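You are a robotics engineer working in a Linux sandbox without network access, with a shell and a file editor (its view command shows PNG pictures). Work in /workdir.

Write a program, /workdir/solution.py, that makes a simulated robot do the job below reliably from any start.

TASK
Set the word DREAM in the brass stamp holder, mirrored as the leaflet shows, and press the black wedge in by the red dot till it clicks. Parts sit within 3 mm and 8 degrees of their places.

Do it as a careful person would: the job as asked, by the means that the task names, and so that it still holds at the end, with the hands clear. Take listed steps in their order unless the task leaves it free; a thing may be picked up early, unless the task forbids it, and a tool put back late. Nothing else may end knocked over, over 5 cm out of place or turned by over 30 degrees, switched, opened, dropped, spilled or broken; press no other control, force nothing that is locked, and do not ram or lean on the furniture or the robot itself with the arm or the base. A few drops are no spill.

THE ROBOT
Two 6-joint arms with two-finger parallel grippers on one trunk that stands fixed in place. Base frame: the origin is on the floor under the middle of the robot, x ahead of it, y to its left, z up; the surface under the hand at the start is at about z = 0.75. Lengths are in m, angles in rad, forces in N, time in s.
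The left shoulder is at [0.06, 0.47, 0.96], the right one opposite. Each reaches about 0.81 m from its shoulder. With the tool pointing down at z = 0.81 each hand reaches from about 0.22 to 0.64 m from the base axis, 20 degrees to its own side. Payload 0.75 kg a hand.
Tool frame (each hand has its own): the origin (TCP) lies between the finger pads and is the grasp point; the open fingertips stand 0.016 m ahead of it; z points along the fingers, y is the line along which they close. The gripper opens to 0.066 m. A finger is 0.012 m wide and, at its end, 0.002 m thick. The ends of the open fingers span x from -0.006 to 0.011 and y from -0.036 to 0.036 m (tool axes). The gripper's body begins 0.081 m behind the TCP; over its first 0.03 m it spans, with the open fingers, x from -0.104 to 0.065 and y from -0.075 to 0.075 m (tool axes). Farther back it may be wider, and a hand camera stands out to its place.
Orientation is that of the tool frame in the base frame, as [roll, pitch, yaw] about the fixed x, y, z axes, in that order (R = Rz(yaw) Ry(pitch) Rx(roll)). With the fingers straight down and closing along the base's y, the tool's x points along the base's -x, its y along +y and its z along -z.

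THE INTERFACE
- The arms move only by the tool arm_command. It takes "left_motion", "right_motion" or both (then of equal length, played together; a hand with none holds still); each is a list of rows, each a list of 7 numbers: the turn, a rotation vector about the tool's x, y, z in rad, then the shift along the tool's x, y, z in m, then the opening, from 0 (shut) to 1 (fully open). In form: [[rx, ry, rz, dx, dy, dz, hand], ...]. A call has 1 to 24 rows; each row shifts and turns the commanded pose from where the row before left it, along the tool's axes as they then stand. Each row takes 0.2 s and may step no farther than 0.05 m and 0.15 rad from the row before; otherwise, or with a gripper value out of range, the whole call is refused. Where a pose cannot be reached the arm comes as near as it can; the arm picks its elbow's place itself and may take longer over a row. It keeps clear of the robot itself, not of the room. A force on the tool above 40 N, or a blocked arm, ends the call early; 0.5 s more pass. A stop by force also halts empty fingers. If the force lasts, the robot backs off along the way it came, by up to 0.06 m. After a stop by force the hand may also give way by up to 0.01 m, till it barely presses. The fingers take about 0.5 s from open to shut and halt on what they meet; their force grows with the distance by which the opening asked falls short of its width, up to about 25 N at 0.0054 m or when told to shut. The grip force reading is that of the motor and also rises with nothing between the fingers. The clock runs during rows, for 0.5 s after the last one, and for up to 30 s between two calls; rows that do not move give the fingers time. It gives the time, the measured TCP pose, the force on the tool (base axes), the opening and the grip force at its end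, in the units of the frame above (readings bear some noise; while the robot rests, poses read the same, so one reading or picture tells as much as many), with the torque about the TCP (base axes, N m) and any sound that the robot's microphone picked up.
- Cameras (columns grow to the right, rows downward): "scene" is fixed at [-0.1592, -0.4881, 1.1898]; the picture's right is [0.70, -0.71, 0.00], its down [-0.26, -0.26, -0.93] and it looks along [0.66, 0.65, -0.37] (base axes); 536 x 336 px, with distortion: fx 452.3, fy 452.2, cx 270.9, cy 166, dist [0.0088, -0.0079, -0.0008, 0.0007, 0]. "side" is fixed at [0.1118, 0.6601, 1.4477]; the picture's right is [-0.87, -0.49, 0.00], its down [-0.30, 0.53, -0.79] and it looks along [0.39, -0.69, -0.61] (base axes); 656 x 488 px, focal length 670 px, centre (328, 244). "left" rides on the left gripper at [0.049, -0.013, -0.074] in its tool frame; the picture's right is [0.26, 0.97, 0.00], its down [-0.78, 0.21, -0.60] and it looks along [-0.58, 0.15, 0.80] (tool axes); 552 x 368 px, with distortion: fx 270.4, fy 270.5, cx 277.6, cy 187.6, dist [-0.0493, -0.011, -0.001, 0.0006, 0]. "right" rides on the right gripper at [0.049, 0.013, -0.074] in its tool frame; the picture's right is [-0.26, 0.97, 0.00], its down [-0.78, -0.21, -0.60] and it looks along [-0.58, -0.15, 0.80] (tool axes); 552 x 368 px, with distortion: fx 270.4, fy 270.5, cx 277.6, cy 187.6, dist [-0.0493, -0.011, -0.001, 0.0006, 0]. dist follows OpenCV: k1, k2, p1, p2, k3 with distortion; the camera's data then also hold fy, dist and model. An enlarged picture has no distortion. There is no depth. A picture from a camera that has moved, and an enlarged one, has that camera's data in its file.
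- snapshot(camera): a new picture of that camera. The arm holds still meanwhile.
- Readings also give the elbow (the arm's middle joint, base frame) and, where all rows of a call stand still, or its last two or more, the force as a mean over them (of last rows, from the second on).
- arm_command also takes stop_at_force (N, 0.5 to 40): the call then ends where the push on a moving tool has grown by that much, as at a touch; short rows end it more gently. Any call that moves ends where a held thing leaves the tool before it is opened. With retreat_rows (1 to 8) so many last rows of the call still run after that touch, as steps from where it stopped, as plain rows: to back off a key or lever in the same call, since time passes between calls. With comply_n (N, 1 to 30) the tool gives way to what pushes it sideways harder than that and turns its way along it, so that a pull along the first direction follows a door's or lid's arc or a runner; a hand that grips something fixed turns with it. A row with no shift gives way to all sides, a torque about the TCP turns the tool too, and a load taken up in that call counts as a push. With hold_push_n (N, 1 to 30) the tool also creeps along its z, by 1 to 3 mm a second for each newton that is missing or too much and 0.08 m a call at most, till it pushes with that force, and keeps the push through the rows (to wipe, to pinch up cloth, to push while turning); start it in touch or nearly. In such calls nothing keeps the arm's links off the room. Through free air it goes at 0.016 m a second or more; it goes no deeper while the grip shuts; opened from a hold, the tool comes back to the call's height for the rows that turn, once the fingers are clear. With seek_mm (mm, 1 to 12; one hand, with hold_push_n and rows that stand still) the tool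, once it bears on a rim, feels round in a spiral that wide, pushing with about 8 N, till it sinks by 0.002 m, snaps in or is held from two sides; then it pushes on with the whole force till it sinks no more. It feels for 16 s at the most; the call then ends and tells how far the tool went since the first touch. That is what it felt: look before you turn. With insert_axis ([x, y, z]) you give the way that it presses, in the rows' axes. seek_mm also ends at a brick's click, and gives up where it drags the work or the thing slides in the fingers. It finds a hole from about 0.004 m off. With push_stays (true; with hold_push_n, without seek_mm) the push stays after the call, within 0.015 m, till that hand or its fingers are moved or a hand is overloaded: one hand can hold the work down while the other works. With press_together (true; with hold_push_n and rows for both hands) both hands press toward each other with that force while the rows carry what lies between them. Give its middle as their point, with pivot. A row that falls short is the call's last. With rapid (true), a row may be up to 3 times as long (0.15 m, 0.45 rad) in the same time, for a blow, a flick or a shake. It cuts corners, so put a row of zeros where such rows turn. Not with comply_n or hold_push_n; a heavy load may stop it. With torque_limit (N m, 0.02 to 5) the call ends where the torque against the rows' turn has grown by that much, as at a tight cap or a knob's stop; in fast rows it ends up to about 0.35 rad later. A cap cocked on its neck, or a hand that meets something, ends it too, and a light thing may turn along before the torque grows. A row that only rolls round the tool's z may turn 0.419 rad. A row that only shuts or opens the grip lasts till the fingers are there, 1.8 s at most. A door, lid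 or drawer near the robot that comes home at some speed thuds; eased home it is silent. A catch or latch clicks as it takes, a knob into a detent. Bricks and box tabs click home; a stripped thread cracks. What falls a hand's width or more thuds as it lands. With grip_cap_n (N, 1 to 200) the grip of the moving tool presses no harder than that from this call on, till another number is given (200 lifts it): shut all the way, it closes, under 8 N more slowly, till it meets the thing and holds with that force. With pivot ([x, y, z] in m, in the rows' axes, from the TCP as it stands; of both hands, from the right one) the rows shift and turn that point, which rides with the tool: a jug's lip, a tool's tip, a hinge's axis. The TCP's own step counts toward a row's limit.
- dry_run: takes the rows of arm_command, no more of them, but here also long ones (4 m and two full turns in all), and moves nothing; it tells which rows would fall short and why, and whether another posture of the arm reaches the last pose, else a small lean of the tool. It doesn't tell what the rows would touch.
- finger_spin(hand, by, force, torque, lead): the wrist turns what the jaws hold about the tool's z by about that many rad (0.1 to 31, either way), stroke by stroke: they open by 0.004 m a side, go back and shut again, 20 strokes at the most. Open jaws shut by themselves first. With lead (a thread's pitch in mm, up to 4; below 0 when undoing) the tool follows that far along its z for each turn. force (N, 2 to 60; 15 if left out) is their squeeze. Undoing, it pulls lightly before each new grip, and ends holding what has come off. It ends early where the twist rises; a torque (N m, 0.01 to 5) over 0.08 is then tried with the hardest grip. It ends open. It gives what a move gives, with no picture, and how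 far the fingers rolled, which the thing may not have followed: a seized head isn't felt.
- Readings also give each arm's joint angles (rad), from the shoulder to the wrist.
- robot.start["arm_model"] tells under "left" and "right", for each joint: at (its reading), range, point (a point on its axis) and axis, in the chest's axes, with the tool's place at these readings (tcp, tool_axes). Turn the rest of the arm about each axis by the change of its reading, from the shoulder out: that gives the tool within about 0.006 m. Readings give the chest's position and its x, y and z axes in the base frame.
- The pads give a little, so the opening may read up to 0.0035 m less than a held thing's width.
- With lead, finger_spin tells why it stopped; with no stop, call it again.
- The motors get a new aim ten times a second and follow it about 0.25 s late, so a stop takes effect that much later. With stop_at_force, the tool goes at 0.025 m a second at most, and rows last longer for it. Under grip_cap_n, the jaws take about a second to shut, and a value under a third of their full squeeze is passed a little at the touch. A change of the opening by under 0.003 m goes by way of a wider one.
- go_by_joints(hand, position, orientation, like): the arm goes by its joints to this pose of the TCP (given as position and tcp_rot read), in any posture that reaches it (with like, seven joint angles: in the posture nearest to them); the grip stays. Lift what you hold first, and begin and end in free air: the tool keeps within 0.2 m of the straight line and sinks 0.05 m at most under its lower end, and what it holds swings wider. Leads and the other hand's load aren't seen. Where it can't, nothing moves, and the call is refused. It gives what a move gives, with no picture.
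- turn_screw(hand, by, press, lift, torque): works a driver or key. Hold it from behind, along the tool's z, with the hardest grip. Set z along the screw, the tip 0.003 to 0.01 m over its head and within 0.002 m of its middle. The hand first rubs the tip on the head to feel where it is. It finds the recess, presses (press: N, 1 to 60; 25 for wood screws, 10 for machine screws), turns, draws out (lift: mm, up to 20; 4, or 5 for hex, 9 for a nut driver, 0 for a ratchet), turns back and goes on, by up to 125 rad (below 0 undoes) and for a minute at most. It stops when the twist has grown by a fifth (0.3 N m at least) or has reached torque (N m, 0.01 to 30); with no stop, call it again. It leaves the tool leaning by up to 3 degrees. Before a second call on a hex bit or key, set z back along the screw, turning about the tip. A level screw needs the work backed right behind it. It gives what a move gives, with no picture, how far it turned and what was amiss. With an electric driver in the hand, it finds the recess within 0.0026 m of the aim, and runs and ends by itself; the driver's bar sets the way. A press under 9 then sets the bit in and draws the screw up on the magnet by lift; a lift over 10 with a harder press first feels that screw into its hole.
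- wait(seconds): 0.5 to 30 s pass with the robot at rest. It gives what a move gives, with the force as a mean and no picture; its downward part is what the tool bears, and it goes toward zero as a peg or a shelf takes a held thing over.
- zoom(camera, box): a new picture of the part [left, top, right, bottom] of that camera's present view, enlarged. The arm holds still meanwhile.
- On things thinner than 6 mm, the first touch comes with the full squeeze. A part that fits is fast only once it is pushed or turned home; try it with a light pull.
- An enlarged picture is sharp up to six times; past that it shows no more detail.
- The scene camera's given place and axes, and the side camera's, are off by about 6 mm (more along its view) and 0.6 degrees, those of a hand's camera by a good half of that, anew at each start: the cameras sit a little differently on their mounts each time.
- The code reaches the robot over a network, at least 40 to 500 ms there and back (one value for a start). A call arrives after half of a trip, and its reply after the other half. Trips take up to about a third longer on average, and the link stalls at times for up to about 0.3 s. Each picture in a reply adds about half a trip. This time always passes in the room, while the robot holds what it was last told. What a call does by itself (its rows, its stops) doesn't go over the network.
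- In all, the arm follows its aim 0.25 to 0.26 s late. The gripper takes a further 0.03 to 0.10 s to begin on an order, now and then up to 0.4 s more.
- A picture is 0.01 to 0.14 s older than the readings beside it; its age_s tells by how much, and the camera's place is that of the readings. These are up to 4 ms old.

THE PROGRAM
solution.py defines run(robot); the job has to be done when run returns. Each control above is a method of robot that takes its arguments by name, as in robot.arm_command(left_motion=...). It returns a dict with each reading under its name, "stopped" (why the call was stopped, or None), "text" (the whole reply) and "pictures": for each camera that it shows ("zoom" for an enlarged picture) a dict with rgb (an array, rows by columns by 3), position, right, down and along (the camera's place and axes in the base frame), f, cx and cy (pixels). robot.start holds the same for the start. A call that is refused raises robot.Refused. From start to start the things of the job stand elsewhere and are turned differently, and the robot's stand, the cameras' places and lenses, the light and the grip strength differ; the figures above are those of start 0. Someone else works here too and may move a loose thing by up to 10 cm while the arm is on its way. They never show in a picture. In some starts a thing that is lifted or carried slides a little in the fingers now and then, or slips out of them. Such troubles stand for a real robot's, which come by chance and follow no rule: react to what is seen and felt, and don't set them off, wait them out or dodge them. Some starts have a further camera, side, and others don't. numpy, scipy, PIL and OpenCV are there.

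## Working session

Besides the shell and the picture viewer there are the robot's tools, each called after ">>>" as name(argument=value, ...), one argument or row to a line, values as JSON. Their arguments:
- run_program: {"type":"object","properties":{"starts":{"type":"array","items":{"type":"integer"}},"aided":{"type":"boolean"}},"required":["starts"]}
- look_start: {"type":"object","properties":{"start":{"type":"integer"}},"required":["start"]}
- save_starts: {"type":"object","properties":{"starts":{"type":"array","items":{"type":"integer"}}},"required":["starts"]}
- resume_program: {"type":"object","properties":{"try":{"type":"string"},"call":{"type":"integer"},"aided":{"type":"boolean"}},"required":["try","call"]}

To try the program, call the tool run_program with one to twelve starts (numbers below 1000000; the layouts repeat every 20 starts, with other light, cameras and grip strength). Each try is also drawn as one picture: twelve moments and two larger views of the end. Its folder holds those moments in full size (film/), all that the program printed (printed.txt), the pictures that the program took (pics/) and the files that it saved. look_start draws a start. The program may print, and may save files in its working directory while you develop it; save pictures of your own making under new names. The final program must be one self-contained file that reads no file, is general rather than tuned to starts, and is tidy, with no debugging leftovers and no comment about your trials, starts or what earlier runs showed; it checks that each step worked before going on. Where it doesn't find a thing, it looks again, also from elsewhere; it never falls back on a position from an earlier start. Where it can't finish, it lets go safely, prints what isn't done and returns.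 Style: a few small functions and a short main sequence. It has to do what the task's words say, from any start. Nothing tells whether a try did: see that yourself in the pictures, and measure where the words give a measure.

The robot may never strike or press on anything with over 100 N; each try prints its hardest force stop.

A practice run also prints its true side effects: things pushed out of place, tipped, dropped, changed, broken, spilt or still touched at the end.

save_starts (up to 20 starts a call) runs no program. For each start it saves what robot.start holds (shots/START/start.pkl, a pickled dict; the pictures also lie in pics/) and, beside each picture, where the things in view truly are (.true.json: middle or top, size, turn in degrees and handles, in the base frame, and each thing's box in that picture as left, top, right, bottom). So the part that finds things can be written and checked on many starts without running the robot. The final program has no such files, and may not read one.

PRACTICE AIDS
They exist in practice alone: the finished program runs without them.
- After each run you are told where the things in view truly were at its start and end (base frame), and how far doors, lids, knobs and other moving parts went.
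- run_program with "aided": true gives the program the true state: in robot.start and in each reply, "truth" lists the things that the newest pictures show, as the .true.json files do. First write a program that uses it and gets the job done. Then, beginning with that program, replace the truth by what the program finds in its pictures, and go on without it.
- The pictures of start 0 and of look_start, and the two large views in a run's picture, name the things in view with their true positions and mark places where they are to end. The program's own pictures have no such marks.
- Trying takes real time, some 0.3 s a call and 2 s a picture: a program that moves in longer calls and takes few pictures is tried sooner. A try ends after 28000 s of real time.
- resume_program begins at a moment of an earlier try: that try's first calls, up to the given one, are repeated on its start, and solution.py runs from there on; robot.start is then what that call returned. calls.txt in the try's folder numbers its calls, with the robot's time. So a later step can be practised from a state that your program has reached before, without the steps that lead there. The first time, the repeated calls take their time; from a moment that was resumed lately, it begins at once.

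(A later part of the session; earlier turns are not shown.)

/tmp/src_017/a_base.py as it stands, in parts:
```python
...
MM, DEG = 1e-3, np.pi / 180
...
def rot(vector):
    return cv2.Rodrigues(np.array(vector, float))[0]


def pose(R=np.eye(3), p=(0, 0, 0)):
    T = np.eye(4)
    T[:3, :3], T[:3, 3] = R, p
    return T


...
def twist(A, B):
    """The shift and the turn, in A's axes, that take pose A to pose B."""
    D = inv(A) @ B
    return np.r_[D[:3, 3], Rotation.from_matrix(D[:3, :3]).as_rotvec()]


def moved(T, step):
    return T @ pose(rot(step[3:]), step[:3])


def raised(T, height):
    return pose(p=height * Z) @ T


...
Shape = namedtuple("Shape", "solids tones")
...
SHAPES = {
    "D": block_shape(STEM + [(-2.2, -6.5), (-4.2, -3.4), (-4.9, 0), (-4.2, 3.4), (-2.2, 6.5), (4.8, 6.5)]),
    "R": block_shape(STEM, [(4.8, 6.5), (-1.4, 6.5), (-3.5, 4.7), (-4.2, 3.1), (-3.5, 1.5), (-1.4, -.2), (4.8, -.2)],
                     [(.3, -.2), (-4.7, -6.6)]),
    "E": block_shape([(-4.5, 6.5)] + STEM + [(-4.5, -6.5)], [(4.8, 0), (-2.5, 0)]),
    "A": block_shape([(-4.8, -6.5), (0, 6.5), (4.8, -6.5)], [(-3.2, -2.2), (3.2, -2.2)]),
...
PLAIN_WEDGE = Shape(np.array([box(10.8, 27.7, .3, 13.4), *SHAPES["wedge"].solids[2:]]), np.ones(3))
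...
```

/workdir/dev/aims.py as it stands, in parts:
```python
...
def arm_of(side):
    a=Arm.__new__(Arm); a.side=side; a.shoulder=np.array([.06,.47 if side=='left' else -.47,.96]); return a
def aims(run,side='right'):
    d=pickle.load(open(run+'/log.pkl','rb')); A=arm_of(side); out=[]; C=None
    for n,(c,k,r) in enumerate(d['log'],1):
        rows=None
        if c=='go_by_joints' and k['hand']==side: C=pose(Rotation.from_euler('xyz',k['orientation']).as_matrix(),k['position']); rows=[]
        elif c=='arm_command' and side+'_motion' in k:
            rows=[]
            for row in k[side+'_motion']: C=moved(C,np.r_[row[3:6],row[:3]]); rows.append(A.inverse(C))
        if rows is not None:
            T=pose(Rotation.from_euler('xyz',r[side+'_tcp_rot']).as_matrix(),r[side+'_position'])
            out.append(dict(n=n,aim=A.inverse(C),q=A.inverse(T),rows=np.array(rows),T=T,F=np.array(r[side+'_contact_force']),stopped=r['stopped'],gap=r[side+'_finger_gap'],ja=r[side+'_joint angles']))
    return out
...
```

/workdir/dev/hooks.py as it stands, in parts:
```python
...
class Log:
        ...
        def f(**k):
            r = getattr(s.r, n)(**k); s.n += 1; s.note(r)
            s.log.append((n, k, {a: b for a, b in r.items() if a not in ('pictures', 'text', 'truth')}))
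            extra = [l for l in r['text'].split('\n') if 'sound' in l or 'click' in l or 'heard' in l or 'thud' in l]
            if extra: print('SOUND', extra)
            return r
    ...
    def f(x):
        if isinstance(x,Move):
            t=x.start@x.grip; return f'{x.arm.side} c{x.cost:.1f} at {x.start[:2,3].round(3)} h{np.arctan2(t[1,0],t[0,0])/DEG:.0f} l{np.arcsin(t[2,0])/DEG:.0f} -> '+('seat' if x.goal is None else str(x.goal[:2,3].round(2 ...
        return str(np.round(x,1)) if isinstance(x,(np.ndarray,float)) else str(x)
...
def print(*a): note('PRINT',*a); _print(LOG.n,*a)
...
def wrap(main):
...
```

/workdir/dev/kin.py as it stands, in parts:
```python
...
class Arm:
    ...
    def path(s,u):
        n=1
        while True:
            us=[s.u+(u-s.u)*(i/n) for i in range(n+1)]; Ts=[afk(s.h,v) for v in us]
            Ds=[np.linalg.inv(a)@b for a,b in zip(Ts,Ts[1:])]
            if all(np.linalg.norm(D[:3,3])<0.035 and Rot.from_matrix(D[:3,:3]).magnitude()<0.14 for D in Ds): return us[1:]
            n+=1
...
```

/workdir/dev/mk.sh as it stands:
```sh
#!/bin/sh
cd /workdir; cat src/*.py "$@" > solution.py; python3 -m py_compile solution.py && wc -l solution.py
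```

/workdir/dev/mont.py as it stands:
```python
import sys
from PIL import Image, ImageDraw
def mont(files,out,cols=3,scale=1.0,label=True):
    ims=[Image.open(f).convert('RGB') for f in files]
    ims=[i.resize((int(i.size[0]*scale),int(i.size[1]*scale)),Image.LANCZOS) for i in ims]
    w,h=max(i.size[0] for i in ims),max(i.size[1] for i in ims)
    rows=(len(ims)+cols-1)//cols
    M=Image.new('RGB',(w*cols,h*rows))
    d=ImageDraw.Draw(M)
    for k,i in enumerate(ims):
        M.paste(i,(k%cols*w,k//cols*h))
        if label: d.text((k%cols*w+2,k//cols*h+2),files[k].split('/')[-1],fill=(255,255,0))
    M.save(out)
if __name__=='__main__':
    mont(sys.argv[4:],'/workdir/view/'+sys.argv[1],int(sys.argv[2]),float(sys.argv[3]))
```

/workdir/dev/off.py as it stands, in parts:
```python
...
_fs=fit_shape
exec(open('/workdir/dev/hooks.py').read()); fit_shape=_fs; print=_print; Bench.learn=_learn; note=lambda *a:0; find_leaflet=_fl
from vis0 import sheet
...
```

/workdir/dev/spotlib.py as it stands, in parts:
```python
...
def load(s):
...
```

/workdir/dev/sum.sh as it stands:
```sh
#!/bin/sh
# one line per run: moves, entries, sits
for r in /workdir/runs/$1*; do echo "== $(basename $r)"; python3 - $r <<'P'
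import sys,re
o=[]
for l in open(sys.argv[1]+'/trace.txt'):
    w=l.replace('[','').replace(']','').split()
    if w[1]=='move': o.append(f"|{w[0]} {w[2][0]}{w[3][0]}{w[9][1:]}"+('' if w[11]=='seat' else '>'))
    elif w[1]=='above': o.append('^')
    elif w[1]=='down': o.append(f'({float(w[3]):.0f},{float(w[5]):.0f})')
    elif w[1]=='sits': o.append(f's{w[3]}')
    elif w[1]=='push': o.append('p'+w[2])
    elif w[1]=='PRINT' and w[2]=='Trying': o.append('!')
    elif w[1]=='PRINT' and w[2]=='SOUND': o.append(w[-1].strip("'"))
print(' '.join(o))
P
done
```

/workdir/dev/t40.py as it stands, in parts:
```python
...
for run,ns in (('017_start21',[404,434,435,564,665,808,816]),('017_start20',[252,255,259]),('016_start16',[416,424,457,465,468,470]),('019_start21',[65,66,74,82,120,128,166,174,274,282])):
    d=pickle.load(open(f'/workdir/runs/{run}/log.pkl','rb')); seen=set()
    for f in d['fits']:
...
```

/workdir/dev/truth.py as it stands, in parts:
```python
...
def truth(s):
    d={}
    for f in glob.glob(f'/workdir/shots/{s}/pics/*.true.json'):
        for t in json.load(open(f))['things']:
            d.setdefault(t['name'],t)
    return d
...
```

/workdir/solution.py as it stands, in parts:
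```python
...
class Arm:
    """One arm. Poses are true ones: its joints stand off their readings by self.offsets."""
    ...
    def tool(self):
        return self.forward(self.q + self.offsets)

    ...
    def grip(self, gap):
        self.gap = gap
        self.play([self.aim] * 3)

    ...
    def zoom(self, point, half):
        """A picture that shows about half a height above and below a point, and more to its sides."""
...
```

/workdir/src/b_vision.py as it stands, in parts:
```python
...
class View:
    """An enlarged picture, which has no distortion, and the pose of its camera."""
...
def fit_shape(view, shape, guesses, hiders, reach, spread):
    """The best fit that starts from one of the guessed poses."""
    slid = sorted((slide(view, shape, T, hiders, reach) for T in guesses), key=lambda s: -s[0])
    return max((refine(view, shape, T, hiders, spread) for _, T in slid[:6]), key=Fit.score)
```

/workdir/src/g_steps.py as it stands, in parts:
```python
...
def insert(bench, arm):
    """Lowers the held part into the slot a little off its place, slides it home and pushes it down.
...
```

```bash
cd /workdir; dev/sum.sh 021; awk '$1>=225' runs/021_start33/trace.txt | grep -v "fit wedge" | cut -c1-100 | head -120
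```

```text
== 021_start31
|48 Dr30 ^ (-0,-11) s0.6 |81 Rl40 ^ (1,-12) s-0.1 |126 Er0> |158 Er25 ^ (-1,-12) s-1.8 |193 Ar30 ^ (-1,-11) s1.2 |231 Mr-0> |251 Ml30 ^ (0,-12) s0.5 |289 wr35 ^ (-2,-12) snap p3
== 021_start32
|47 Dr25 ^ (-1,-12) s-1.2 |79 Rr25 ^ (-2,-9) s-3. |116 El-20> |140 Er-40 ^ (-0,-12) s-0.7 |180 Ar25 ^ (0,-11) s0.4 |220 Ml35 ^ (-0,-11) s-3.1 |261 wl25 ^ (-1,-11) snap p3
== 021_start33
|48 Dr35 ^ (-1,-11) s0.6 |86 Rr15 ^ ^ (-0,-12) s-0.4 |131 Er20 ^ ^ (-0,-12) s0.1 |180 Ar20 ^ (2,-11) s0.3 |219 Ml40 ^ (-0,-13) s0.4 |252 wl35 ^ (-2,-12) p3 p6 p9 p12 ^ ^ ^ (-2,-10) p3 p6 p9 p12 ^ ^ ! |384 wl35 ^ (-3,-11) p3 p6 p9 p12 ^ ^ ^ ^ ^ (-3,-11) p3 p6 p9 p12 ! |513 wl35 ^ (-2,-12) p3 p6 p9 snap p12
== 021_start34
|45 Dr30 ^ (-0,-11) s0.8 |87 Rr30 ^ (-0,-11) s1.3 |129 El-10> ! |144 Er0> |168 Er35 ! |191 Er35 ^ (-0,-11) s0.3 |224 Al-40> |248 Ar35 ^ (0,-11) s0.9 |291 Ml45 ^ ^ (0,-13) s0. |352 wr0> |383 wr45 ^ ^ (-2,-8) ^ (-2,-10) snap p3
== 021_start35
|47 Dr20 ^ (1,-12) s0.2 |83 Rr20 ^ (-0,-12) s0.2 |125 Er-20> |146 Er30 ^ (-0,-11) s1.2 |183 Al30 ^ (2,-11) s1.5 |222 Mr0> |243 Ml30 ! |263 Mr0> |287 Ml25 ! |313 Ml25 ^ (1,-11) s1.7 |356 wr35 ^ snap (-2,-13)
== 021_start38
|46 Dr15 ^ (1,-12) s1.6 |80 Rr10> ! |88 Rr-10> ! |96 Rr-10> |120 Rr-45 ! |161 Rr40> |182 Rr15 ^ (-2,-12) s-0.5 |219 Er15 ^ (1,-12) s0.8 |262 Al45 ^ (0,-14) s-0.3 |301 Ml0> |324 Mr20 ^ (-2,-12) s-1.9 |356 wr25 ^ snap (-3,-12)
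== 021_start39
|51 Dr15 ^ (3,-13) s0.3 |88 Rr40 ^ (-0,-11) s-0.6 |121 Er0> ! |128 Er0> ! |147 Er-0> |167 Er40> |188 Er15 ^ (1,-12) s0.7 |221 Ar20 ^ (-1,-11) s-1.3 |253 Mr25 ^ (0,-12) s-0.8 |283 wr25 ^ (-5,-4) ^ (-4,-5) ^ snap (-1,-12)
227 fit M q0.73 s160
229 fit M q0.74 s156
229 held M [-0.1 -0.3 -1.5 14.9  8.8  5.4]
233 fit M q0.81 s148
233 load M [ 0.  -0.2  0.4  0.1 -0.1 -0. ] q0.81
234 fit holder q0.73 s151
234 learn l holder [505.  -59.7 783.5] 2+1 -90
238 fit M q0.82 s153
238 load M [ 0.  -0.2  0.1  0.1 -0.1 -0.1] q0.82
239 fit holder q0.72 s169
241 above M [-3.6  0.3  2.2]
243 in M [-5.4 -1.2 -9.1]
245 slid M [ 0.5  0.1 -5.5]
247 down M [ -0.5   0.4 -13.1]
251 fit holder q0.66 s167
252 fit M q0.76 s131
252 sits M [ 0.4 -0.2 -1.6 -0.5 -0.7 -0. ] q0.76
252 move wedge left c0.3 at [ 0.414 -0.021] h-119 l35 -> seat
254 identify wedge 131.6 q0.82 True [418.7 -19.9 772.1]
254 learn l wedge [418.3 -19.5 771.7] 2+1 -119
259 held wedge [ 1.  -0.4  1.  -3.  -8.8 -4.2]
263 load wedge [ 1.6 -0.   0.  -0.  -6.8  0.3] q0.80
264 fit holder q0.75 s197
264 learn l holder [503.7 -57.1 781.8] 2+1 -90
267 load wedge [ 0.3 -0.1 -0.1 -0.1 -1.2  0.3] q0.83
268 fit holder q0.76 s143
273 above wedge [2.9 1.9 4. ]
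275 in wedge [ 2.1 -1.3 -5.8]
280 slid wedge [-2.4 -2.1 -7.8]
282 down wedge [ -2.   -0.5 -11.9]
283 push 3 [502.   -3.  801.8] False
284 push 6 [502.   -3.1 801.6] False
285 push 9 [501.9  -3.3 801.7] False
286 push 12 [501.5  -3.9 802. ] False
293 load wedge [ 0.2 -0.   0.1 -0.  -1.   0.2] q0.75
294 fit holder q0.71 s110
299 above wedge [0.9 0.4 5.6]
301 in wedge [ 2.   2.4 -1. ]
308 load wedge [-0.  -0.1 -0.2 -0.1  0.   0.3] q0.80
309 fit holder q0.74 s128
314 above wedge [ 0.  -1.2  1.5]
316 in wedge [ 2.2  1.  -2. ]
321 load wedge [ 0.  -0.1  0.1 -0.1 -0.1  0.2] q0.78
322 fit holder q0.74 s153
327 above wedge [1.3 0.4 3.3]
329 in wedge [ 1.7 -2.1 -6.9]
334 slid wedge [-1.5 -1.4 -7.9]
336 down wedge [ -1.9  -1.4 -10.5]
337 push 3 [499.8  -0.8 802.8] False
338 push 6 [499.2   0.9 802.6] False
339 push 9 [499.2   0.9 802.4] False
340 push 12 [499.3   1.2 802.2] False
346 load wedge [ 0.2 -0.   0.5 -0.  -0.5  0.4] q0.78
347 fit holder q0.77 s180
352 above wedge [-3.9  4.5  1.3]
354 in wedge [ 0.2  5.3 -0.9]
361 load wedge [ 0.1 -0.1 -0.2 -0.1 -0.5  0.4] q0.74
362 fit holder q0.73 s107
367 above wedge [-1.5  1.3 -0.7]
369 in wedge [ 0.2  2.2 -1.4]
371 PRINT Trying again: wedge does not go home
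376 load wedge [-0.1 -0.1  0.2 -0.2  0.2  0.4] q0.86
384 move wedge left c0.3 at [ 0.331 -0.043] h-120 l35 -> seat
386 identify wedge 133.1 q0.80 True [332.  -40.7 763.3]
386 learn l wedge [332.2 -40.8 763.4] 2+1 -120
396 held wedge [-0.8  0.6  0.7 -0.2 -2.4  2. ]
400 load wedge [ 1.4  0.  -0.2  0.1 -6.2  0. ] q0.85
401 fit holder q0.68 s180
401 learn l holder [501.5 -53.7 783. ] 2+1 -90
404 load wedge [ 0.3  0.   0.1  0.1 -1.3 -0. ] q0.76
405 fit holder q0.72 s129
410 above wedge [ 0.6 -0.8  7.3]
412 in wedge [ 0.8 -2.  -8.5]
417 slid wedge [-3.4 -1.5 -8.9]
419 down wedge [ -2.8  -0.2 -11.1]
420 push 3 [499.8  -2.7 803. ] False
421 push 6 [499.8  -2.9 802.8] False
422 push 9 [499.7  -2.9 802.7] False
423 push 12 [499.4  -3.1 802.9] False
428 load wedge [ 0.2 -0.  -0.2 -0.  -1.   0. ] q0.80
429 fit holder q0.58 s78
434 above wedge [-0.7  1.1  0.2]
436 in wedge [ 0.3  3.6 -1.2]
441 load wedge [ 0.1 -0.1 -0.2 -0.1 -0.5  0.1] q0.75
442 fit holder q0.67 s99
447 above wedge [-0.3  2.6  4.9]
449 in wedge [-0.3  3.7 -1.2]
455 load wedge [ 0.1 -0.1  0.2 -0.1 -0.5  0. ] q0.78
456 fit holder q0.71 s123
461 above wedge [-0.   0.7  4.6]
463 in wedge [ 0.2  3.7 -0.1]
468 load wedge [ 0.1 -0.   0.   0.  -0.5  0. ] q0.74
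469 fit holder q0.69 s115
474 above wedge [1.7 1.3 2.8]
476 in wedge [ 1.2  2.4 -0.9]
485 load wedge [-0.  -0.1 -0.2 -0.2  0.1  0.1] q0.73
486 fit holder q0.53 s75
491 above wedge [-1.   1.5  0.8]
493 in wedge [ -2.7   0.8 -10.9]
494 slid wedge [-2.6 -0.8 -8.7]
495 down wedge [ -2.7   0.2 -10.7]
496 push 3 [500.5  -8.6 803.2] False
497 push 6 [500.5  -8.8 803.1] False
498 push 9 [500.2  -8.8 803.2] False
499 push 12 [500.2  -8.4 803.3] False
501 PRINT Trying again: wedge does not go home
506 load wedge [-0.1 -0.1  0.2 -0.1  0.4  0.1] q0.85
513 move wedge left c0.3 at [ 0.329 -0.039] h-120 l35 -> seat
515 identify wedge 133.4 q0.80 True [332.2 -36.1 763.6]
515 learn l wedge [332.2 -36.1 763.6] 2+1 -120
524 held wedge [ 0.8  1.1 -2.   3.7  1.2  3.5]
528 load wedge [ 1.8 -0.1 -0.3  0.  -7.3 -0.1] q0.86
529 fit holder q0.65 s169
529 learn l holder [501.6 -53.9 783.9] 2+1 -90
536 load wedge [ 0.1 -0.1 -0.1  0.1 -0.3 -0.1] q0.82
537 fit holder q0.73 s147
542 above wedge [2.9 0.4 3.9]
544 in wedge [ 0.9 -2.1 -7.5]
549 slid wedge [-2.1 -1.6 -8.5]
550 down wedge [ -1.9  -0.8 -11.8]
```

```bash
cd /workdir && cat > dev/t41.py <<'E'
import sys,pickle,glob,numpy as np,re
sys.path.insert(0,'/workdir/dev')
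from aims import *
for run in sorted(sum([glob.glob('/workdir/runs/'+a+'*') for a in sys.argv[1:]],[])):
    d=pickle.load(open(run+'/log.pkl','rb')); L=d['log']; tr=open(run+'/trace.txt').read().split('\n')
    ev=[int(l.split()[0]) for l in tr if ' push 12 ' in l and 'False' in l or 'snap' in l]
    for n in ev:
        side=[x for x in L[n-1][1] if 'motion' in x][0][:-7]
        rd=lambda n: next(pose(Rotation.from_euler('xyz',r[side+'_tcp_rot']).as_matrix(),r[side+'_position']) for c,k,r in L[:n][::-1] if side+'_position' in r)
        w=[f for f in d['fits'] if f['name']=='wedge' and f['n']<n][-1]; h=[f for f in d['fits'] if f['name']=='holder' and f['n']<n][-1]
        W=inv(h['fit'][2])@rd(n)@inv(rd(w['n']))@w['fit'][2]
        if W[0,0]<0: W=W@pose(rot(np.pi*Z))
        t=twist(pose(p=(-.0412,0,.0015)),W)/np.repeat([MM,DEG],3)
        o=[x for x in aims(run,side) if x['n']==n][0]; A=arm_of(side); A.q=o['q']; A.offsets=np.zeros(6)
        print(run[-11:].replace('_start','/'),n,side[0],'SNAP' if L[n-1][2].get('heard') else 'no  ','pos',t[:3],'rot',t[3:],'F',o['F'].round(),'e',((o['aim']-o['q'])*1e3).round().astype(int))
E
python3 dev/t41.py 016 017 021
```

```text
016/10 365 r SNAP pos [-2.   1.   0.2] rot [0.1 0.2 0.4] F [-5. -9.  9.] e [33 -1 -6 -4 -6 -4]
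016/16 382 l SNAP pos [-0.6 -1.4  0.2] rot [ 0.6  0.4 -0.5] F [ 1. -6.  5.] e [22  2  2 25 11  3]
016/16 495 l SNAP pos [-1.4 -1.3 -0.2] rot [ 0.8  0.8 -0.8] F [ 2. -9.  8.] e [26  4 10 32 14 -1]
016/17 300 r SNAP pos [-2.   2.1  4. ] rot [-0.5  0.6 -0.1] F [ 1. -3.  1.] e [ 18 -15   2  16   0 -11]
/016/3 372 l SNAP pos [-0.5 -1.2 -0.2] rot [ 0.7  0.2 -0.5] F [-2. -6.  5.] e [24  3 -4 21 12  2]
/016/6 300 r SNAP pos [-1.4  1.  -0.3] rot [-0.2 -0.1  0.1] F [ 4. -0.  3.] e [ 16 -21   0   6   5  -9]
017/20 243 r SNAP pos [-1.   0.4 -1. ] rot [-0.7 -0.5  0.7] F [-3. -6.  3.] e [ 19  -1 -28   5   3   5]
017/20 287 l SNAP pos [-1.2 -0.7 -1.6] rot [ 0.3  0.1 -0.1] F [ 1. -6.  2.] e [22 -3  7 21  1  2]
017/21 398 r SNAP pos [-2.3  2.7  3.2] rot [-1.3 -0.4  0.2] F [-2. -6.  6.] e [ 26  -3 -11  14  -6  -3]
017/22 422 l SNAP pos [-1.1 -0.1 -0.2] rot [1.  0.2 0.2] F [-2. -4.  7.] e [20  0  0 30  9 -3]
017/24 329 l SNAP pos [-0.5 -0.4 -0. ] rot [ 0.8  0.4 -0.5] F [ 0. -6.  3.] e [32  1 -2 22  8  2]
017/27 318 r SNAP pos [-1.1  1.4  3. ] rot [-1.1 -0.8  0.2] F [ 1. -2.  4.] e [ 10 -20   5  11  -4  -5]
017/28 356 l SNAP pos [-0.2 -0.8 -0.6] rot [0.2 0.1 0. ] F [ 6. -9.  1.] e [ 24 -17  -6  12  17   3]
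017/29 326 l SNAP pos [ 0.3 -1.5  2.2] rot [ 0.9  0.3 -0.2] F [ 0. -7.  6.] e [29  5  0 35 19  1]
021/31 328 r SNAP pos [-2.   0.1 -1.6] rot [ 0.3 -0.2 -0.1] F [-1. -2.  6.] e [  6   1 -10 -10   5  -1]
021/32 298 l SNAP pos [-0.6 -1.4 -0.4] rot [0.4 0.4 0. ] F [ 1. -6.  3.] e [26  1  0 23 11 -2]
021/33 286 l no   pos [-2.3 -2.  -1.8] rot [ 2.7  1.2 -0.6] F [ 3. -8. 15.] e [34 21 15 35 18 -1]
021/33 340 l no   pos [-4.8 -3.9 -2.8] rot [ 2.   2.8 -1.7] F [  2. -11.  13.] e [42 23  7 38 32 -3]
021/33 423 l no   pos [-3.1 -2.1 -1.6] rot [ 2.9  1.1 -1. ] F [ 4. -8. 14.] e [23 22  5 34 23  1]
021/33 499 l no   pos [-4.   1.3 -0.8] rot [ 1.3  2.2 -0.8] F [-2.  5. 16.] e [-21  21  14   7   5   5]
021/33 554 l SNAP pos [-5.1 -3.1 -1.9] rot [ 1.8  2.8 -1.2] F [ 1. -8. 15.] e [34 23 18 32 16  1]
021/34 452 r SNAP pos [-0.9 -0.6 -0.6] rot [ 0.1 -0.2  0.2] F [ 0. -1.  8.] e [  9   3 -11 -22   7   2]
021/35 390 r SNAP pos [-2.3 -0.1 -0.9] rot [ 1.1  1.1 -0.6] F [-0. -3.  3.] e [ 12 -15   2   1  -1   4]
021/38 391 r SNAP pos [-2.   4.6 -0.1] rot [-0.   0.2  0.1] F [ -4. -11.  11.] e [ 32  -1 -13   8 -22  10]
021/39 356 r SNAP pos [-1.8  2.3  1.4] rot [-1.2 -0.7  0.1] F [-1. -4.  6.] e [  9 -13 -15   8  -8   1]
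```

```bash
cd /workdir && python3 dev/t41.py 013 014 015 2>&1 | tail -20; python3 dev/mont.py m.png 3 0.8 runs/021_start33/dbg/{254,263,267,268,293,294}.jpg; python3 - <<'E'
import sys; sys.path.insert(0,'dev')
from aims import *
np.set_printoptions(precision=6)
for x in aims('runs/021_start33','left'):
    if x['n'] in (282,286): print(x['n'],x['aim'].tolist(),x['gap'])
E
```

```text
013/10 318 r no   pos [0.2 1.9 3.7] rot [ 2.6 -2.3  1.2] F [ 1.  3. 20.] e [-17 104 -87 -50  88   5]
013/13 300 r SNAP pos [ 1.  -1.  -2.8] rot [-0.5 -0.6  0.3] F [-5. -1.  1.] e [-11 -21   8   5  -2 -11]
013/13 305 r no   pos [ 1.2 -1.2 -3.7] rot [ 1.4 -3.7  0.8] F [-2.  4. 16.] e [-22   8  32 -29   6 -18]
014/17 274 r no   pos [ 1.  -1.2  0.3] rot [ 3.3 -2.9  2.8] F [ 1.  2. 19.] e [-13  19  26 -50  -6  -5]
/014/5 265 l SNAP pos [ 0.9 -0.7 -0.7] rot [ 1.  -0.  -0.3] F [ 5. -2.  7.] e [ 1 -9  2 11  5  0]
Traceback (most recent call last):
  File "/workdir/dev/t41.py", line 5, in <module>
    d=pickle.load(open(run+'/log.pkl','rb')); L=d['log']; tr=open(run+'/trace.txt').read().split('\n')
                  ~~~~^^^^^^^^^^^^^^^^^^^^^
FileNotFoundError: [Errno 2] No such file or directory: '/workdir/runs/015_start17/log.pkl'
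282 [-0.688725005887872, 1.0543970091109338, 0.742295096287184, -0.41863442939316853, 1.0227894631533638, -2.1777172134997813] 0.0268
286 [-0.6887250058853658, 1.0839438907300438, 0.7613773832912542, -0.34054355145175563, 1.0418897366321491, -2.1778211865971993] 0.0268
```

View /workdir/view/m.png

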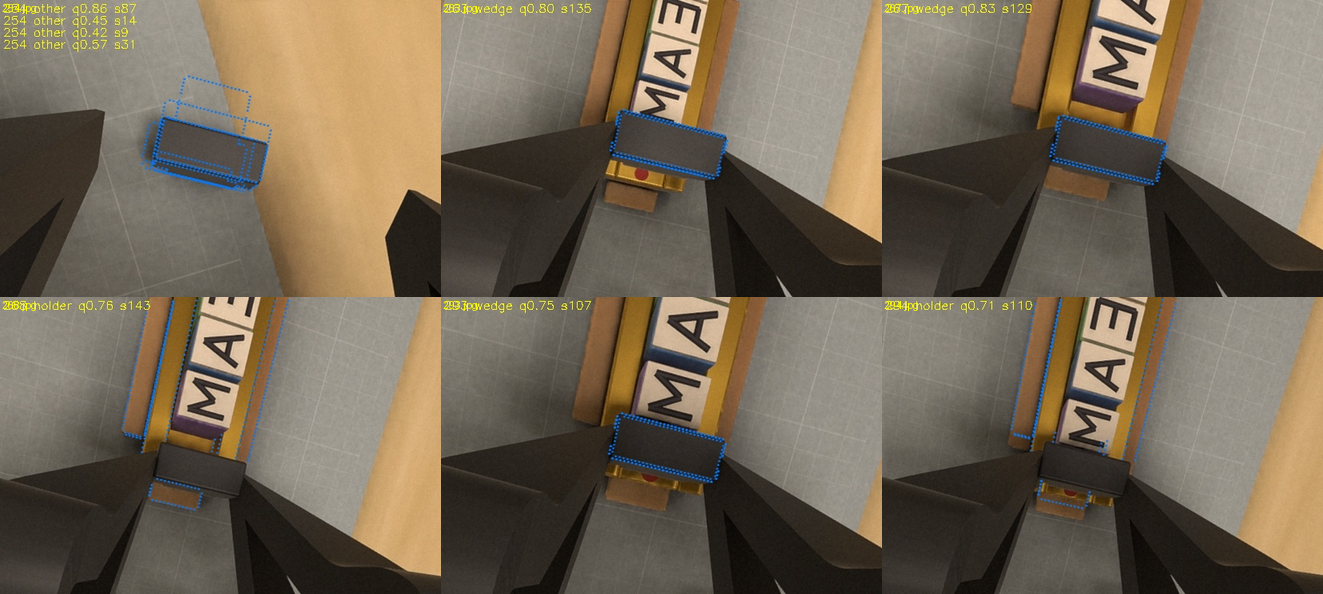

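```bash
cd /workdir && cp solution.py /tmp/dev_build.py && cat > dev/main_x.py <<'E'
def run(robot):
    robot.start['pictures']={c:robot.snapshot(camera=c)['pictures'][c] for c in ('left','right')}
    arm=Arm(robot,'left'); arm.gap=0
    arm.aim=np.array([-0.6887250058853658, 1.0839438907300438, 0.7613773832912542, -0.34054355145175563, 1.0418897366321491, -2.1778211865971993])
    def show(s):
        r=robot.snapshot(camera='left'); robot.snapshot(camera='scene'); t=robot.truth
        print(s,{k:(np.array(t[k]['centre'])*1e3,t[k]['yaw']) for k in ('locking','brass','purple') if k in t},arm.tool()[:3,3]*1e3)
    show('pushing'); print(robot.truth['locking'])
    robot.zoom(camera='scene',box=[200,100,400,230])
    arm.grip(.045); show('open')
run=wrap(run)
E
dev/mk.sh dev/hooks.py dev/main_x.py
```

```text
1277 solution.py
```

>>> resume_program(
  try="021_start33",
  call=286,
  aided=true,
)

```text
start 33: the program ran to its end; ended at 547 s after 8 calls; force stops 0; side effects: stamp holder is still touched; picture: runs/022_start33/film.png
truly, at the start (base frame, m): pink letter block middle [0.601, -0.144, 0.773], turned -139.0 degrees; yellow letter block middle [0.542, -0.207, 0.773], turned -64.0 degrees; green letter block middle [0.427, -0.194, 0.773], turned 128.0 degrees; blue letter block middle [0.364, -0.178, 0.765], turned -152.0 degrees; purple letter block middle [0.349, 0.11, 0.765], turned 175.0 degrees; locking wedge middle [0.418, -0.02, 0.771], turned 61.0 degrees; orange letter block middle [0.46, 0.065, 0.773], turned -90.0 degrees; red letter block middle [0.545, -0.245, 0.773], turned -90.0 degrees; teal letter block middle [0.545, 0.125, 0.773], turned 90.0 degrees; brass stamp holder middle [0.505, -0.06, 0.77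], turned -90.0 degrees; lettering board middle [0.505, -0.06, 0.757], turned -90.0 degrees
truly, at the end (base frame, m): pink letter block middle [0.502, -0.095, 0.785], turned -90.0 degrees; yellow letter block middle [0.503, -0.079, 0.785], turned -90.0 degrees; green letter block middle [0.503, -0.063, 0.785], turned -90.0 degrees; blue letter block middle [0.503, -0.047, 0.785], turned -90.0 degrees; purple letter block middle [0.502, -0.031, 0.785], turned -90.0 degrees; locking wedge middle [0.502, -0.015, 0.785], turned 91.0 degrees; brass stamp holder middle [0.503, -0.056, 0.77], turned -90.0 degrees; lettering board middle [0.503, -0.057, 0.757], turned -90.0 degrees; orange letter block middle [0.458, 0.068, 0.773], turned -90.0 degrees; teal letter block middle [0.543, 0.128, 0.773], turned 90.0 degrees; red letter block middle [0.543, -0.242, 0.773], turned -90.0 degrees; stamp leaflet middle [0.774, -0.013, 0.883], turned -79.0 degrees
4 pushing {'locking': (array([503., -15., 784.]), 90.0), 'brass': (array([503., -56., 770.]), -89.0), 'purple': (array([503., -31., 785.]), -90.0)} [503.2  -4.2 804. ]
4 {'name': 'locking wedge', 'centre': [0.503, -0.015, 0.784], 'size': [0.011, 0.028, 0.027], 'yaw': 90.0, 'tilt': 9, 'foot_top_z': [0.769, 0.799]}
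8 open {'locking': (array([502., -15., 785.]), 91.0), 'brass': (array([503., -56., 770.]), -90.0), 'purple': (array([502., -31., 785.]), -90.0)} [506.7   0.6 800.4]
8 calls 8 cpu 1
```

```bash
cd /workdir && cat > dev/replay.py <<'E'
import sys,pickle
run,a,b=sys.argv[1],int(sys.argv[2]),int(sys.argv[3])
L=pickle.load(open(f'/workdir/runs/{run}/log.pkl','rb'))['log']
calls=[(n+1,c,k) for n,(c,k,r) in enumerate(L) if a<=n<b and c!='zoom']
open('/workdir/solution.py','w').write('CALLS='+repr(calls)+'''
def run(robot):
    def show(n,r):
        side=[x for x in CALLS[0][2] if 'motion' in x][0][:-7]
        T={t['name'].split()[0]:t for c in (side,'scene') for t in robot.snapshot(camera=c)['truth']}
        w,h=T['locking'],T['brass']
        print(n,[round((x-y)*1e3) for x,y in zip(w['centre'],h['centre'])],'yaw',w['yaw'],'tilt',w.get('tilt'),w.get('foot_top_z'),'holder',h['centre'][:2],r.get('heard') or '')
    show(0,{})
    for n,c,k in CALLS: show(n,getattr(robot,c)(**k))
''')
E
python3 dev/replay.py 021_start33 268 287
```

```text
(no output)
```

>>> resume_program(
  try="021_start33",
  call=268,
  aided=true,
)

```text
start 33: the program ran to its end; ended at 566 s after 59 calls; force stops 0; side effects: stamp wedge is still touched; picture: runs/023_start33/film.png
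truly, at the start (base frame, m): pink letter block middle [0.601, -0.144, 0.773], turned -139.0 degrees; yellow letter block middle [0.542, -0.207, 0.773], turned -64.0 degrees; green letter block middle [0.427, -0.194, 0.773], turned 128.0 degrees; blue letter block middle [0.364, -0.178, 0.765], turned -152.0 degrees; purple letter block middle [0.349, 0.11, 0.765], turned 175.0 degrees; locking wedge middle [0.418, -0.02, 0.771], turned 61.0 degrees; orange letter block middle [0.46, 0.065, 0.773], turned -90.0 degrees; red letter block middle [0.545, -0.245, 0.773], turned -90.0 degrees; teal letter block middle [0.545, 0.125, 0.773], turned 90.0 degrees; brass stamp holder middle [0.505, -0.06, 0.77], turned -90.0 degrees; lettering board middle [0.505, -0.06, 0.757], turned -90.0 degrees
truly, at the end (base frame, m): pink letter block middle [0.503, -0.095, 0.785], turned -89.0 degrees; yellow letter block middle [0.503, -0.079, 0.785], turned -90.0 degrees; green letter block middle [0.503, -0.063, 0.785], turned -90.0 degrees; blue letter block middle [0.503, -0.047, 0.785], turned -90.0 degrees; purple letter block middle [0.503, -0.031, 0.785], turned -90.0 degrees; locking wedge middle [0.502, -0.015, 0.785], turned 90.0 degrees; brass stamp holder middle [0.503, -0.055, 0.77], turned -89.0 degrees; lettering board middle [0.503, -0.056, 0.757], turned -90.0 degrees; orange letter block middle [0.458, 0.069, 0.773], turned -90.0 degrees; teal letter block middle [0.543, 0.129, 0.773], turned 90.0 degrees; red letter block middle [0.544, -0.242, 0.773], turned -90.0 degrees; stamp leaflet middle [0.774, -0.013, 0.883], turned -79.0 degrees
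0 [-1, 54, 32] yaw 90.0 tilt 5 [0.788, 0.816] holder [0.505, -0.061] 
269 [1, 42, 34] yaw 91.0 tilt 4 [0.79, 0.818] holder [0.505, -0.061] 
270 [-1, 42, 31] yaw 91.0 tilt 6 [0.787, 0.816] holder [0.505, -0.061] 
271 [1, 43, 31] yaw 91.0 tilt 6 [0.786, 0.815] holder [0.505, -0.061] 
272 [-2, 44, 29] yaw 91.0 tilt 6 [0.785, 0.813] holder [0.505, -0.061] 
273 [1, 42, 29] yaw 91.0 tilt 6 [0.785, 0.814] holder [0.505, -0.061] 
274 [-1, 43, 25] yaw 91.0 tilt 7 [0.781, 0.81] holder [0.505, -0.061] 
275 [-2, 42, 19] yaw 91.0 tilt 7 [0.774, 0.803] holder [0.505, -0.061] 
276 [-2, 42, 19] yaw 91.0 tilt 7 [0.774, 0.803] holder [0.505, -0.06] 
277 [-1, 42, 19] yaw 91.0 tilt 7 [0.774, 0.803] holder [0.504, -0.059] 
278 [-2, 42, 19] yaw 90.0 tilt 8 [0.775, 0.804] holder [0.503, -0.056] 
279 [-1, 42, 20] yaw 91.0 tilt 8 [0.775, 0.804] holder [0.503, -0.056] 
280 [-1, 42, 19] yaw 91.0 tilt 7 [0.775, 0.804] holder [0.503, -0.056] 
281 [0, 42, 16] yaw 91.0 tilt 7 [0.772, 0.801] holder [0.503, -0.056] 
282 [0, 41, 14] yaw 91.0 tilt 7 [0.77, 0.798] holder [0.503, -0.056] 
283 [0, 42, 14] yaw 91.0 tilt 8 [0.769, 0.798] holder [0.503, -0.056] 
284 [0, 41, 14] yaw 90.0 tilt 8 [0.769, 0.798] holder [0.503, -0.055] 
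285 [0, 41, 14] yaw 90.0 tilt 9 [0.769, 0.798] holder [0.503, -0.055] 
286 [0, 41, 14] yaw 90.0 tilt 9 [0.769, 0.798] holder [0.503, -0.055] 
287 [-1, 40, 15] yaw 90.0 tilt 9 [0.77, 0.799] holder [0.503, -0.055]
```

```bash
cd /workdir && for r in runs/016_* runs/017_* runs/021_*; do echo -n "$(basename $r) "; grep -E "move wedge|load wedge" $r/trace.txt | tr -d '[]' | awk '{ if ($2=="move") printf "| %s %s%s: ", substr($4,1,1), $10, ($12=="seat"?"":">"); else printf "%s(%s) ", $8, $10 }' | cut -c1-150; echo; done | grep -v '^$'; python3 - <<'E'
import pickle,cv2,numpy as np
d=pickle.load(open('/workdir/runs/021_start33/log.pkl','rb'))
ims=[]
for f in d['fits']:
    if f['n']==263: ims=[cv2.imdecode(f['pic']['png'],1)[...,::-1],cv2.imread('/workdir/runs/021_start33/dbg/263.jpg')]; break
cv2.imwrite('/workdir/view/a.png',np.hstack([cv2.resize(i[110:260,180:390],None,fx=3.2,fy=3.2,interpolation=cv2.INTER_CUBIC) for i in ims]))
E
```

```text
016_start10 | r l45: | l l-20>: 1.2(q0.77) | r l-40: 6.2(q0.80) 0.3(q0.79) 
016_start16 | l l25: -0.4(q0.80) -0.3(q0.82) | l l25: | l l25: -0.3(q0.81) -0.(q0.81) 
016_start17 | r l-40: 2.4(q0.78) -0.1(q0.74) 
016_start3 | l l25: -1.(q0.82) -0.1(q0.77) 
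016_start6 | r l45: 0.7(q0.81) -0.(q0.80) 
017_start20 | r l40: 0.4(q0.84) -0.1(q0.82) | l l25: -2.5(q0.69) -0.6(q0.70) 
017_start21 | r l15: -1.5(q0.74) -6.5(q0.82) | r l15: | r l15: 
017_start22 | l l40: 0.9(q0.77) 0.3(q0.69) 
017_start24 | l l-0>: | r l40>: | l l-0>: -0.3(q0.68) | l l25: -0.(q0.82) -0.4(q0.81) 
017_start27 | r l15: -1.3(q0.82) -0.2(q0.77) 
017_start28 | l l15: -1.(q0.71) -0.4(q0.72) 
017_start29 | l l30: -1.3(q0.81) -1.2(q0.81) 
021_start31 | r l35: 4.8(q0.89) 0.5(q0.88) 
021_start32 | l l25: -0.4(q0.83) -0.3(q0.84) 
021_start33 | l l35: -6.8(q0.80) -1.2(q0.83) -1.(q0.75) 0.(q0.80) -0.1(q0.78) -0.5(q0.78) -0.5(q0.74) 0.2(q0.86) | l l35: -6.2(q0.85) -1.3(q0.76) -1.(q0.80) -0.5(
021_start34 | r l0>: 0.2(q0.59) | r l45: 1.1(q0.72) 0.1(q0.70) -0.6(q0.67) -0.2(q0.67) 
021_start35 | r l35: 0.2(q0.90) 5.6(q0.88) 
021_start38 | r l25: -0.6(q0.84) -0.4(q0.84) 
021_start39 | r l25: -0.3(q0.77) 1.9(q0.68) 0.(q0.70) -1.9(q0.74) 
```

View /workdir/view/a.png

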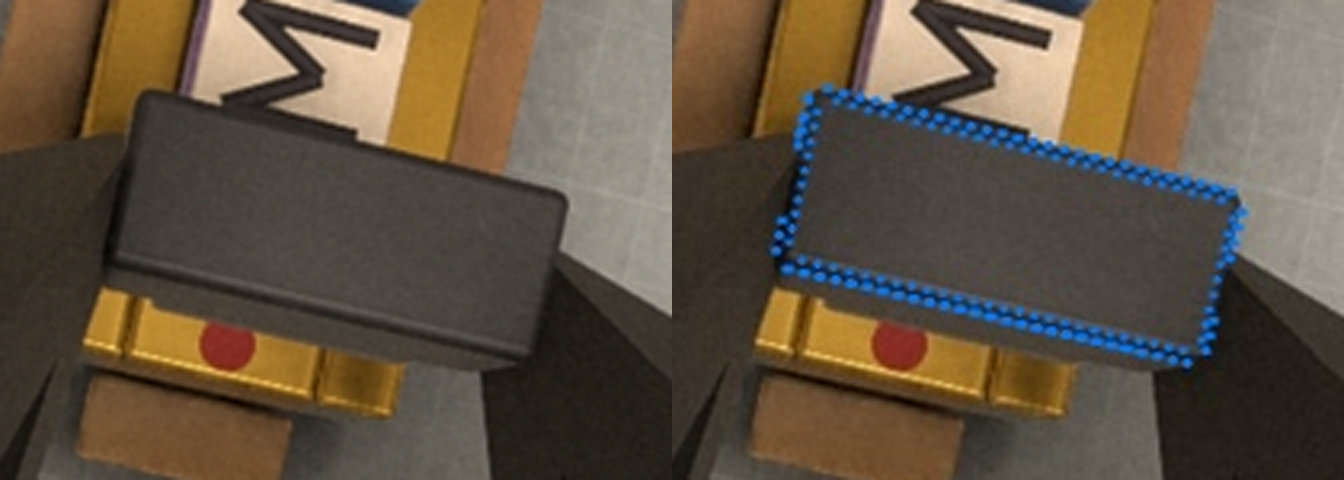

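```bash
cd /workdir && cat > dev/t42.py <<'E'
import pickle,glob,sys,re
exec(''.join(open(f).read() for f in sorted(glob.glob('/workdir/src/*.py'))))
from multiprocessing import Pool
cv2.setNumThreads(1)
np.set_printoptions(suppress=True,linewidth=200,precision=1)
def cases(pat,names):
    out=[]
    for run in sorted(sum([glob.glob('/workdir/runs/'+a+'*') for a in pat],[])):
        d=pickle.load(open(run+'/log.pkl','rb')); fresh=False
        for l in open(run+'/trace.txt'):
            w=l.split()
            if w[1]=='move': lean=l.split(' l')[-1].split()[0]; fresh=True
            if w[1]=='load':
                f=[f for f in d['fits'] if f['n']==int(w[0])][0]
                if fresh: rel=inv(f['cam'])@f['guesses'][0]
                if w[2] in names: out.append((run[-2:],int(w[0]),w[2],lean,f,f['cam']@rel,fresh))
                fresh=False
    return out
def view(f): p=f['pic']; return View(dict(rgb=cv2.imdecode(p['png'],1),f=p['f'],cx=p['cx'],cy=p['cy']),f['cam'])
W=SHAPES['wedge']; DARK=Shape(W.solids,np.zeros(4)); PLAIN=PLAIN_WEDGE
def job(c):
    s,n,name,lean,f,T0,fresh=c; v=view(f); o=''
    for sh in (W,DARK,PLAIN):
        o+=' |'
        for turn in (0,-6,6):
            G=moved(T0,np.r_[0,0,0,0,turn*DEG,0]); G=pose(p=(T0-G)[:3,2]*.01)@G
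            fit=fit_shape(v,sh,[raised(G,h*MM) for h in (0,-4,4)],f['hiders'],.003,f['spread'])
            o+=' %4.0f/%2.0f'%(twist(T0,fit.T)[4]/DEG,fit.quality*100)
    return f'{s} {n} l{lean:3s}'+o
if __name__=='__main__':
    with Pool(2) as P: print('\n'.join(P.map(job,[c for c in cases(['016','017','021'],['wedge'])][:62])))
E
python3 dev/t42.py
```

```text
10 315 l-20 |    1/77    1/77    1/77 |    1/80   -6/77    2/80 |    0/74    0/74    1/74
10 338 l-40 |    6/80    1/65    6/80 |    6/87   -3/75    6/86 |    4/81   -2/73    5/81
10 350 l-40 |    6/79   -0/67    6/79 |    6/87  -10/70    6/86 |    1/78    1/79    5/81
16 362 l25  |   -0/80   -1/81    5/79 |    0/83   -1/83    6/86 |   -0/89   -3/85    6/92
16 366 l25  |   -0/81   -1/81    4/80 |    0/84   -1/83    6/85 |   -0/89   -0/89    6/92
16 474 l25  |   -0/81   -0/80    6/78 |   -0/91   -0/91    6/91 |   -1/84   -0/89    6/85
16 478 l25  |   -0/81   -0/80    5/78 |   -0/90   -0/90    6/90 |   -0/89   -1/87    6/89
17 284 l-40 |    2/78    2/78    2/78 |    2/85    2/84    3/78 |    1/85   -1/83    1/85
17 290 l-40 |    2/74    2/74    2/74 |    2/80   -6/70    3/75 |    0/82   -2/78    0/83
t3 354 l25  |   -1/82   -1/84    5/83 |   -0/90   -1/90    5/91 |   -0/89   -1/87    5/88
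t3 358 l25  |   -1/77   -1/76    5/74 |   -0/88   -6/85    6/89 |   -0/84   -1/84    6/90
t6 284 l45  |    1/81    1/80   14/79 |    1/82    1/81    1/80 |   -1/84   -1/84    2/80
t6 288 l45  |    1/80    1/81    1/80 |    1/82    1/79    1/80 |   -6/81   -7/82   -1/80
20 226 l40  |    0/84    0/85    0/85 |    0/88    0/86    2/80 |    1/87   -1/86    1/86
20 230 l40  |    0/82    0/81   11/86 |    0/83    0/83    0/83 |    1/78   -4/86    1/78
20 266 l25  |   -2/69   -3/71    4/62 |    0/83   -6/85    6/83 |    0/81   -3/83    3/86
20 271 l25  |   -2/67   -9/43    4/49 |   -0/86   -6/54    6/46 |   -0/84   -7/51    6/81
21 380 l15  |   -2/74   -8/85   -1/73 |   -1/88   -8/89   -0/87 |    0/86   -2/83    0/87
21 384 l15  |   -2/71   -8/82    9/68 |   -1/82   -8/85    7/63 |    0/85   -2/86    9/73
22 399 l40  |    1/77   -6/88    1/77 |    2/89   -7/89    2/91 |    3/88   -7/85    3/88
22 406 l40  |    1/68   -7/75    1/69 |    2/76   -7/75    2/76 |    3/82   -5/69    3/82
24 287 l-0  |   -0/68   -6/53    6/61 |   -0/68   -6/62    6/63 |   -0/74   -6/53    6/71
24 306 l25  |   -0/82   -1/83    6/82 |   -0/89   -1/88    6/90 |   -0/85   -1/85    5/90
24 313 l25  |   -0/81   -1/81    5/80 |   -0/85   -1/85    5/87 |   -0/84   -1/83    5/86
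27 303 l15  |   -1/82  -10/87    0/80 |    0/92    0/93   -1/80 |    0/90   -2/91    0/91
27 308 l15  |   -2/76   -9/81    9/71 |    0/85   -8/82    3/56 |    0/87   -2/88   10/76
28 334 l15  |   -1/71   -1/71    7/76 |   -1/88   -1/87    7/96 |   -0/87   -0/87    7/93
28 342 l15  |   -1/72   -2/72    7/76 |    7/92   -0/76    5/92 |   -1/86   -1/86    7/90
29 305 l30  |   -1/81   -4/82    3/80 |    0/80   -7/79    3/81 |   -0/94   -6/87    3/94
29 311 l30  |   -1/81   -4/82    3/78 |    0/79   -4/80    3/80 |   -0/91   -6/86    3/91
31 306 l35  |    5/89   -0/80    5/88 |    5/90   -2/78    6/91 |    6/90   -3/81    6/95
31 314 l35  |   -0/86   -0/86    5/88 |    5/90   -8/71    6/90 |   -2/91   -2/91    6/96
32 278 l25  |   -0/83   -3/83    4/84 |    0/88   -2/89    4/90 |   -0/85   -2/90    4/85
32 282 l25  |   -0/84   -3/83    4/84 |   -0/89   -2/88    4/90 |   -0/83   -2/90    4/86
33 263 l35  |   -7/80   -7/80   -0/71 |    0/75   -7/79    0/75 |    1/82   -5/79    1/82
33 267 l35  |   -7/83   -7/84   -1/70 |   -7/84   -7/87    0/82 |   -6/82   -5/83    1/80
33 293 l35  |   -7/75   -8/74    1/64 |   -5/68   -5/69    7/59 |   -6/81   -7/82    1/74
33 308 l35  |   -7/80   -7/80    1/67 |   -7/88   -7/89    5/75 |   -7/86   -7/84    1/75
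33 321 l35  |   -7/78   -7/77   -0/65 |   -7/86   -7/86    2/63 |   -7/85   -7/83   -0/73
33 346 l35  |   -7/79   -7/77   -3/70 |   -7/87   -7/87    4/60 |   -7/83   -7/84    3/68
33 361 l35  |   -7/75   -7/73   -3/66 |   -5/68   -5/67   -1/60 |   -7/80   -7/76   -1/68
33 376 l35  |   -7/86   -6/85   -3/79 |   -7/93   -7/94   -2/89 |   -7/91   -7/91   -3/83
33 400 l35  |   -6/85   -7/85   -0/76 |   -0/76   -6/83   -0/76 |    1/86   -7/92    2/86
33 404 l35  |   -6/76   -7/76   -0/60 |   -6/71   -6/73    4/59 |   -6/78   -6/81    1/71
33 428 l35  |   -6/80   -7/79    1/68 |   -6/84   -6/85    6/69 |   -6/86   -6/85    2/77
33 441 l35  |   -6/75   -7/74   -0/61 |   -6/82   -6/84    9/65 |   -6/84   -6/82    0/71
33 455 l35  |   -6/78   -7/77    1/68 |   -6/85   -6/86    1/77 |   -6/85   -6/85   -0/78
33 468 l35  |   -5/65   -7/72    1/62 |   -4/72   -6/69    3/66 |   -6/84   -6/84    0/75
33 485 l35  |   -6/73   -7/72    1/63 |   -6/85   -6/86    8/65 |   -6/83   -6/86    0/78
33 506 l35  |   -6/86   -7/85   -0/75 |   -6/91   -6/94    0/89 |   -6/92   -6/93   -0/86
33 528 l35  |   -7/86   -6/87   -0/79 |    0/87   -7/88    0/87 |    1/87   -8/84    1/87
33 536 l35  |   -7/82   -8/82   -1/67 |   -7/87   -7/88    0/79 |   -1/75   -7/83   -1/75
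34 375 l0   |    0/59   -6/38    6/51 |    0/90   -6/58    6/61 |    1/67   -6/44    6/56
34 397 l45  |    1/72    1/72    1/72 |    1/74    1/73    1/73 |   -1/85   -3/82   -0/84
34 401 l45  |    1/70    1/69    1/70 |    1/71    1/71    1/71 |   -3/84   -3/84   -1/83
34 415 l45  |    0/66    0/65    1/66 |    1/67    1/67    1/67 |   -1/79   -2/82   15/91
34 439 l45  |    0/67    0/67    3/65 |    2/63   -8/62   13/70 |   -2/77   -2/78   15/89
35 372 l35  |    0/90    0/90    7/91 |    0/91    0/90    7/94 |    1/88    1/88    7/91
35 377 l35  |   -1/84   -1/84    7/88 |    7/92    1/80    7/93 |   -3/90   -3/90    7/95
38 368 l25  |   -1/84   -5/84    3/84 |   -0/83   -7/84    3/85 |    0/96   -4/90    3/96
38 376 l25  |   -1/83   -5/79    3/79 |   -1/80   -4/81    3/82 |    0/95   -7/89    3/96
39 307 l25  |   -0/77   -6/77    2/78 |   -0/74   -6/75    2/77 |    0/68   -6/76    2/75
```

```bash
cd /workdir && for r in runs/016_* runs/017_* runs/021_*; do grep -E "move |load " $r/trace.txt | tr -d '[]' | awk -v R=$(basename $r) '{ if ($2=="move") {l=$10; g=$12} else { d=sqrt($4*$4+$5*$5+$6*$6); a=sqrt($7*$7+$8*$8+$9*$9); if (d>1.8 || a>2.5) printf "%s %s %s %s%s d(%.0f %.0f %.0f) r(%.0f %.0f %.0f) %s\n", substr(R,10), $1,$3,l,(g=="seat"?"":">"),$4,$5,$6,$7,$8,$9,$10 } }'; done | paste - - | column -t -s$'\t'; cat runs/016_*/trace.txt runs/017_*/trace.txt runs/021_*/trace.txt | grep -c " load "
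```

```text
302bash: column: command not found
```

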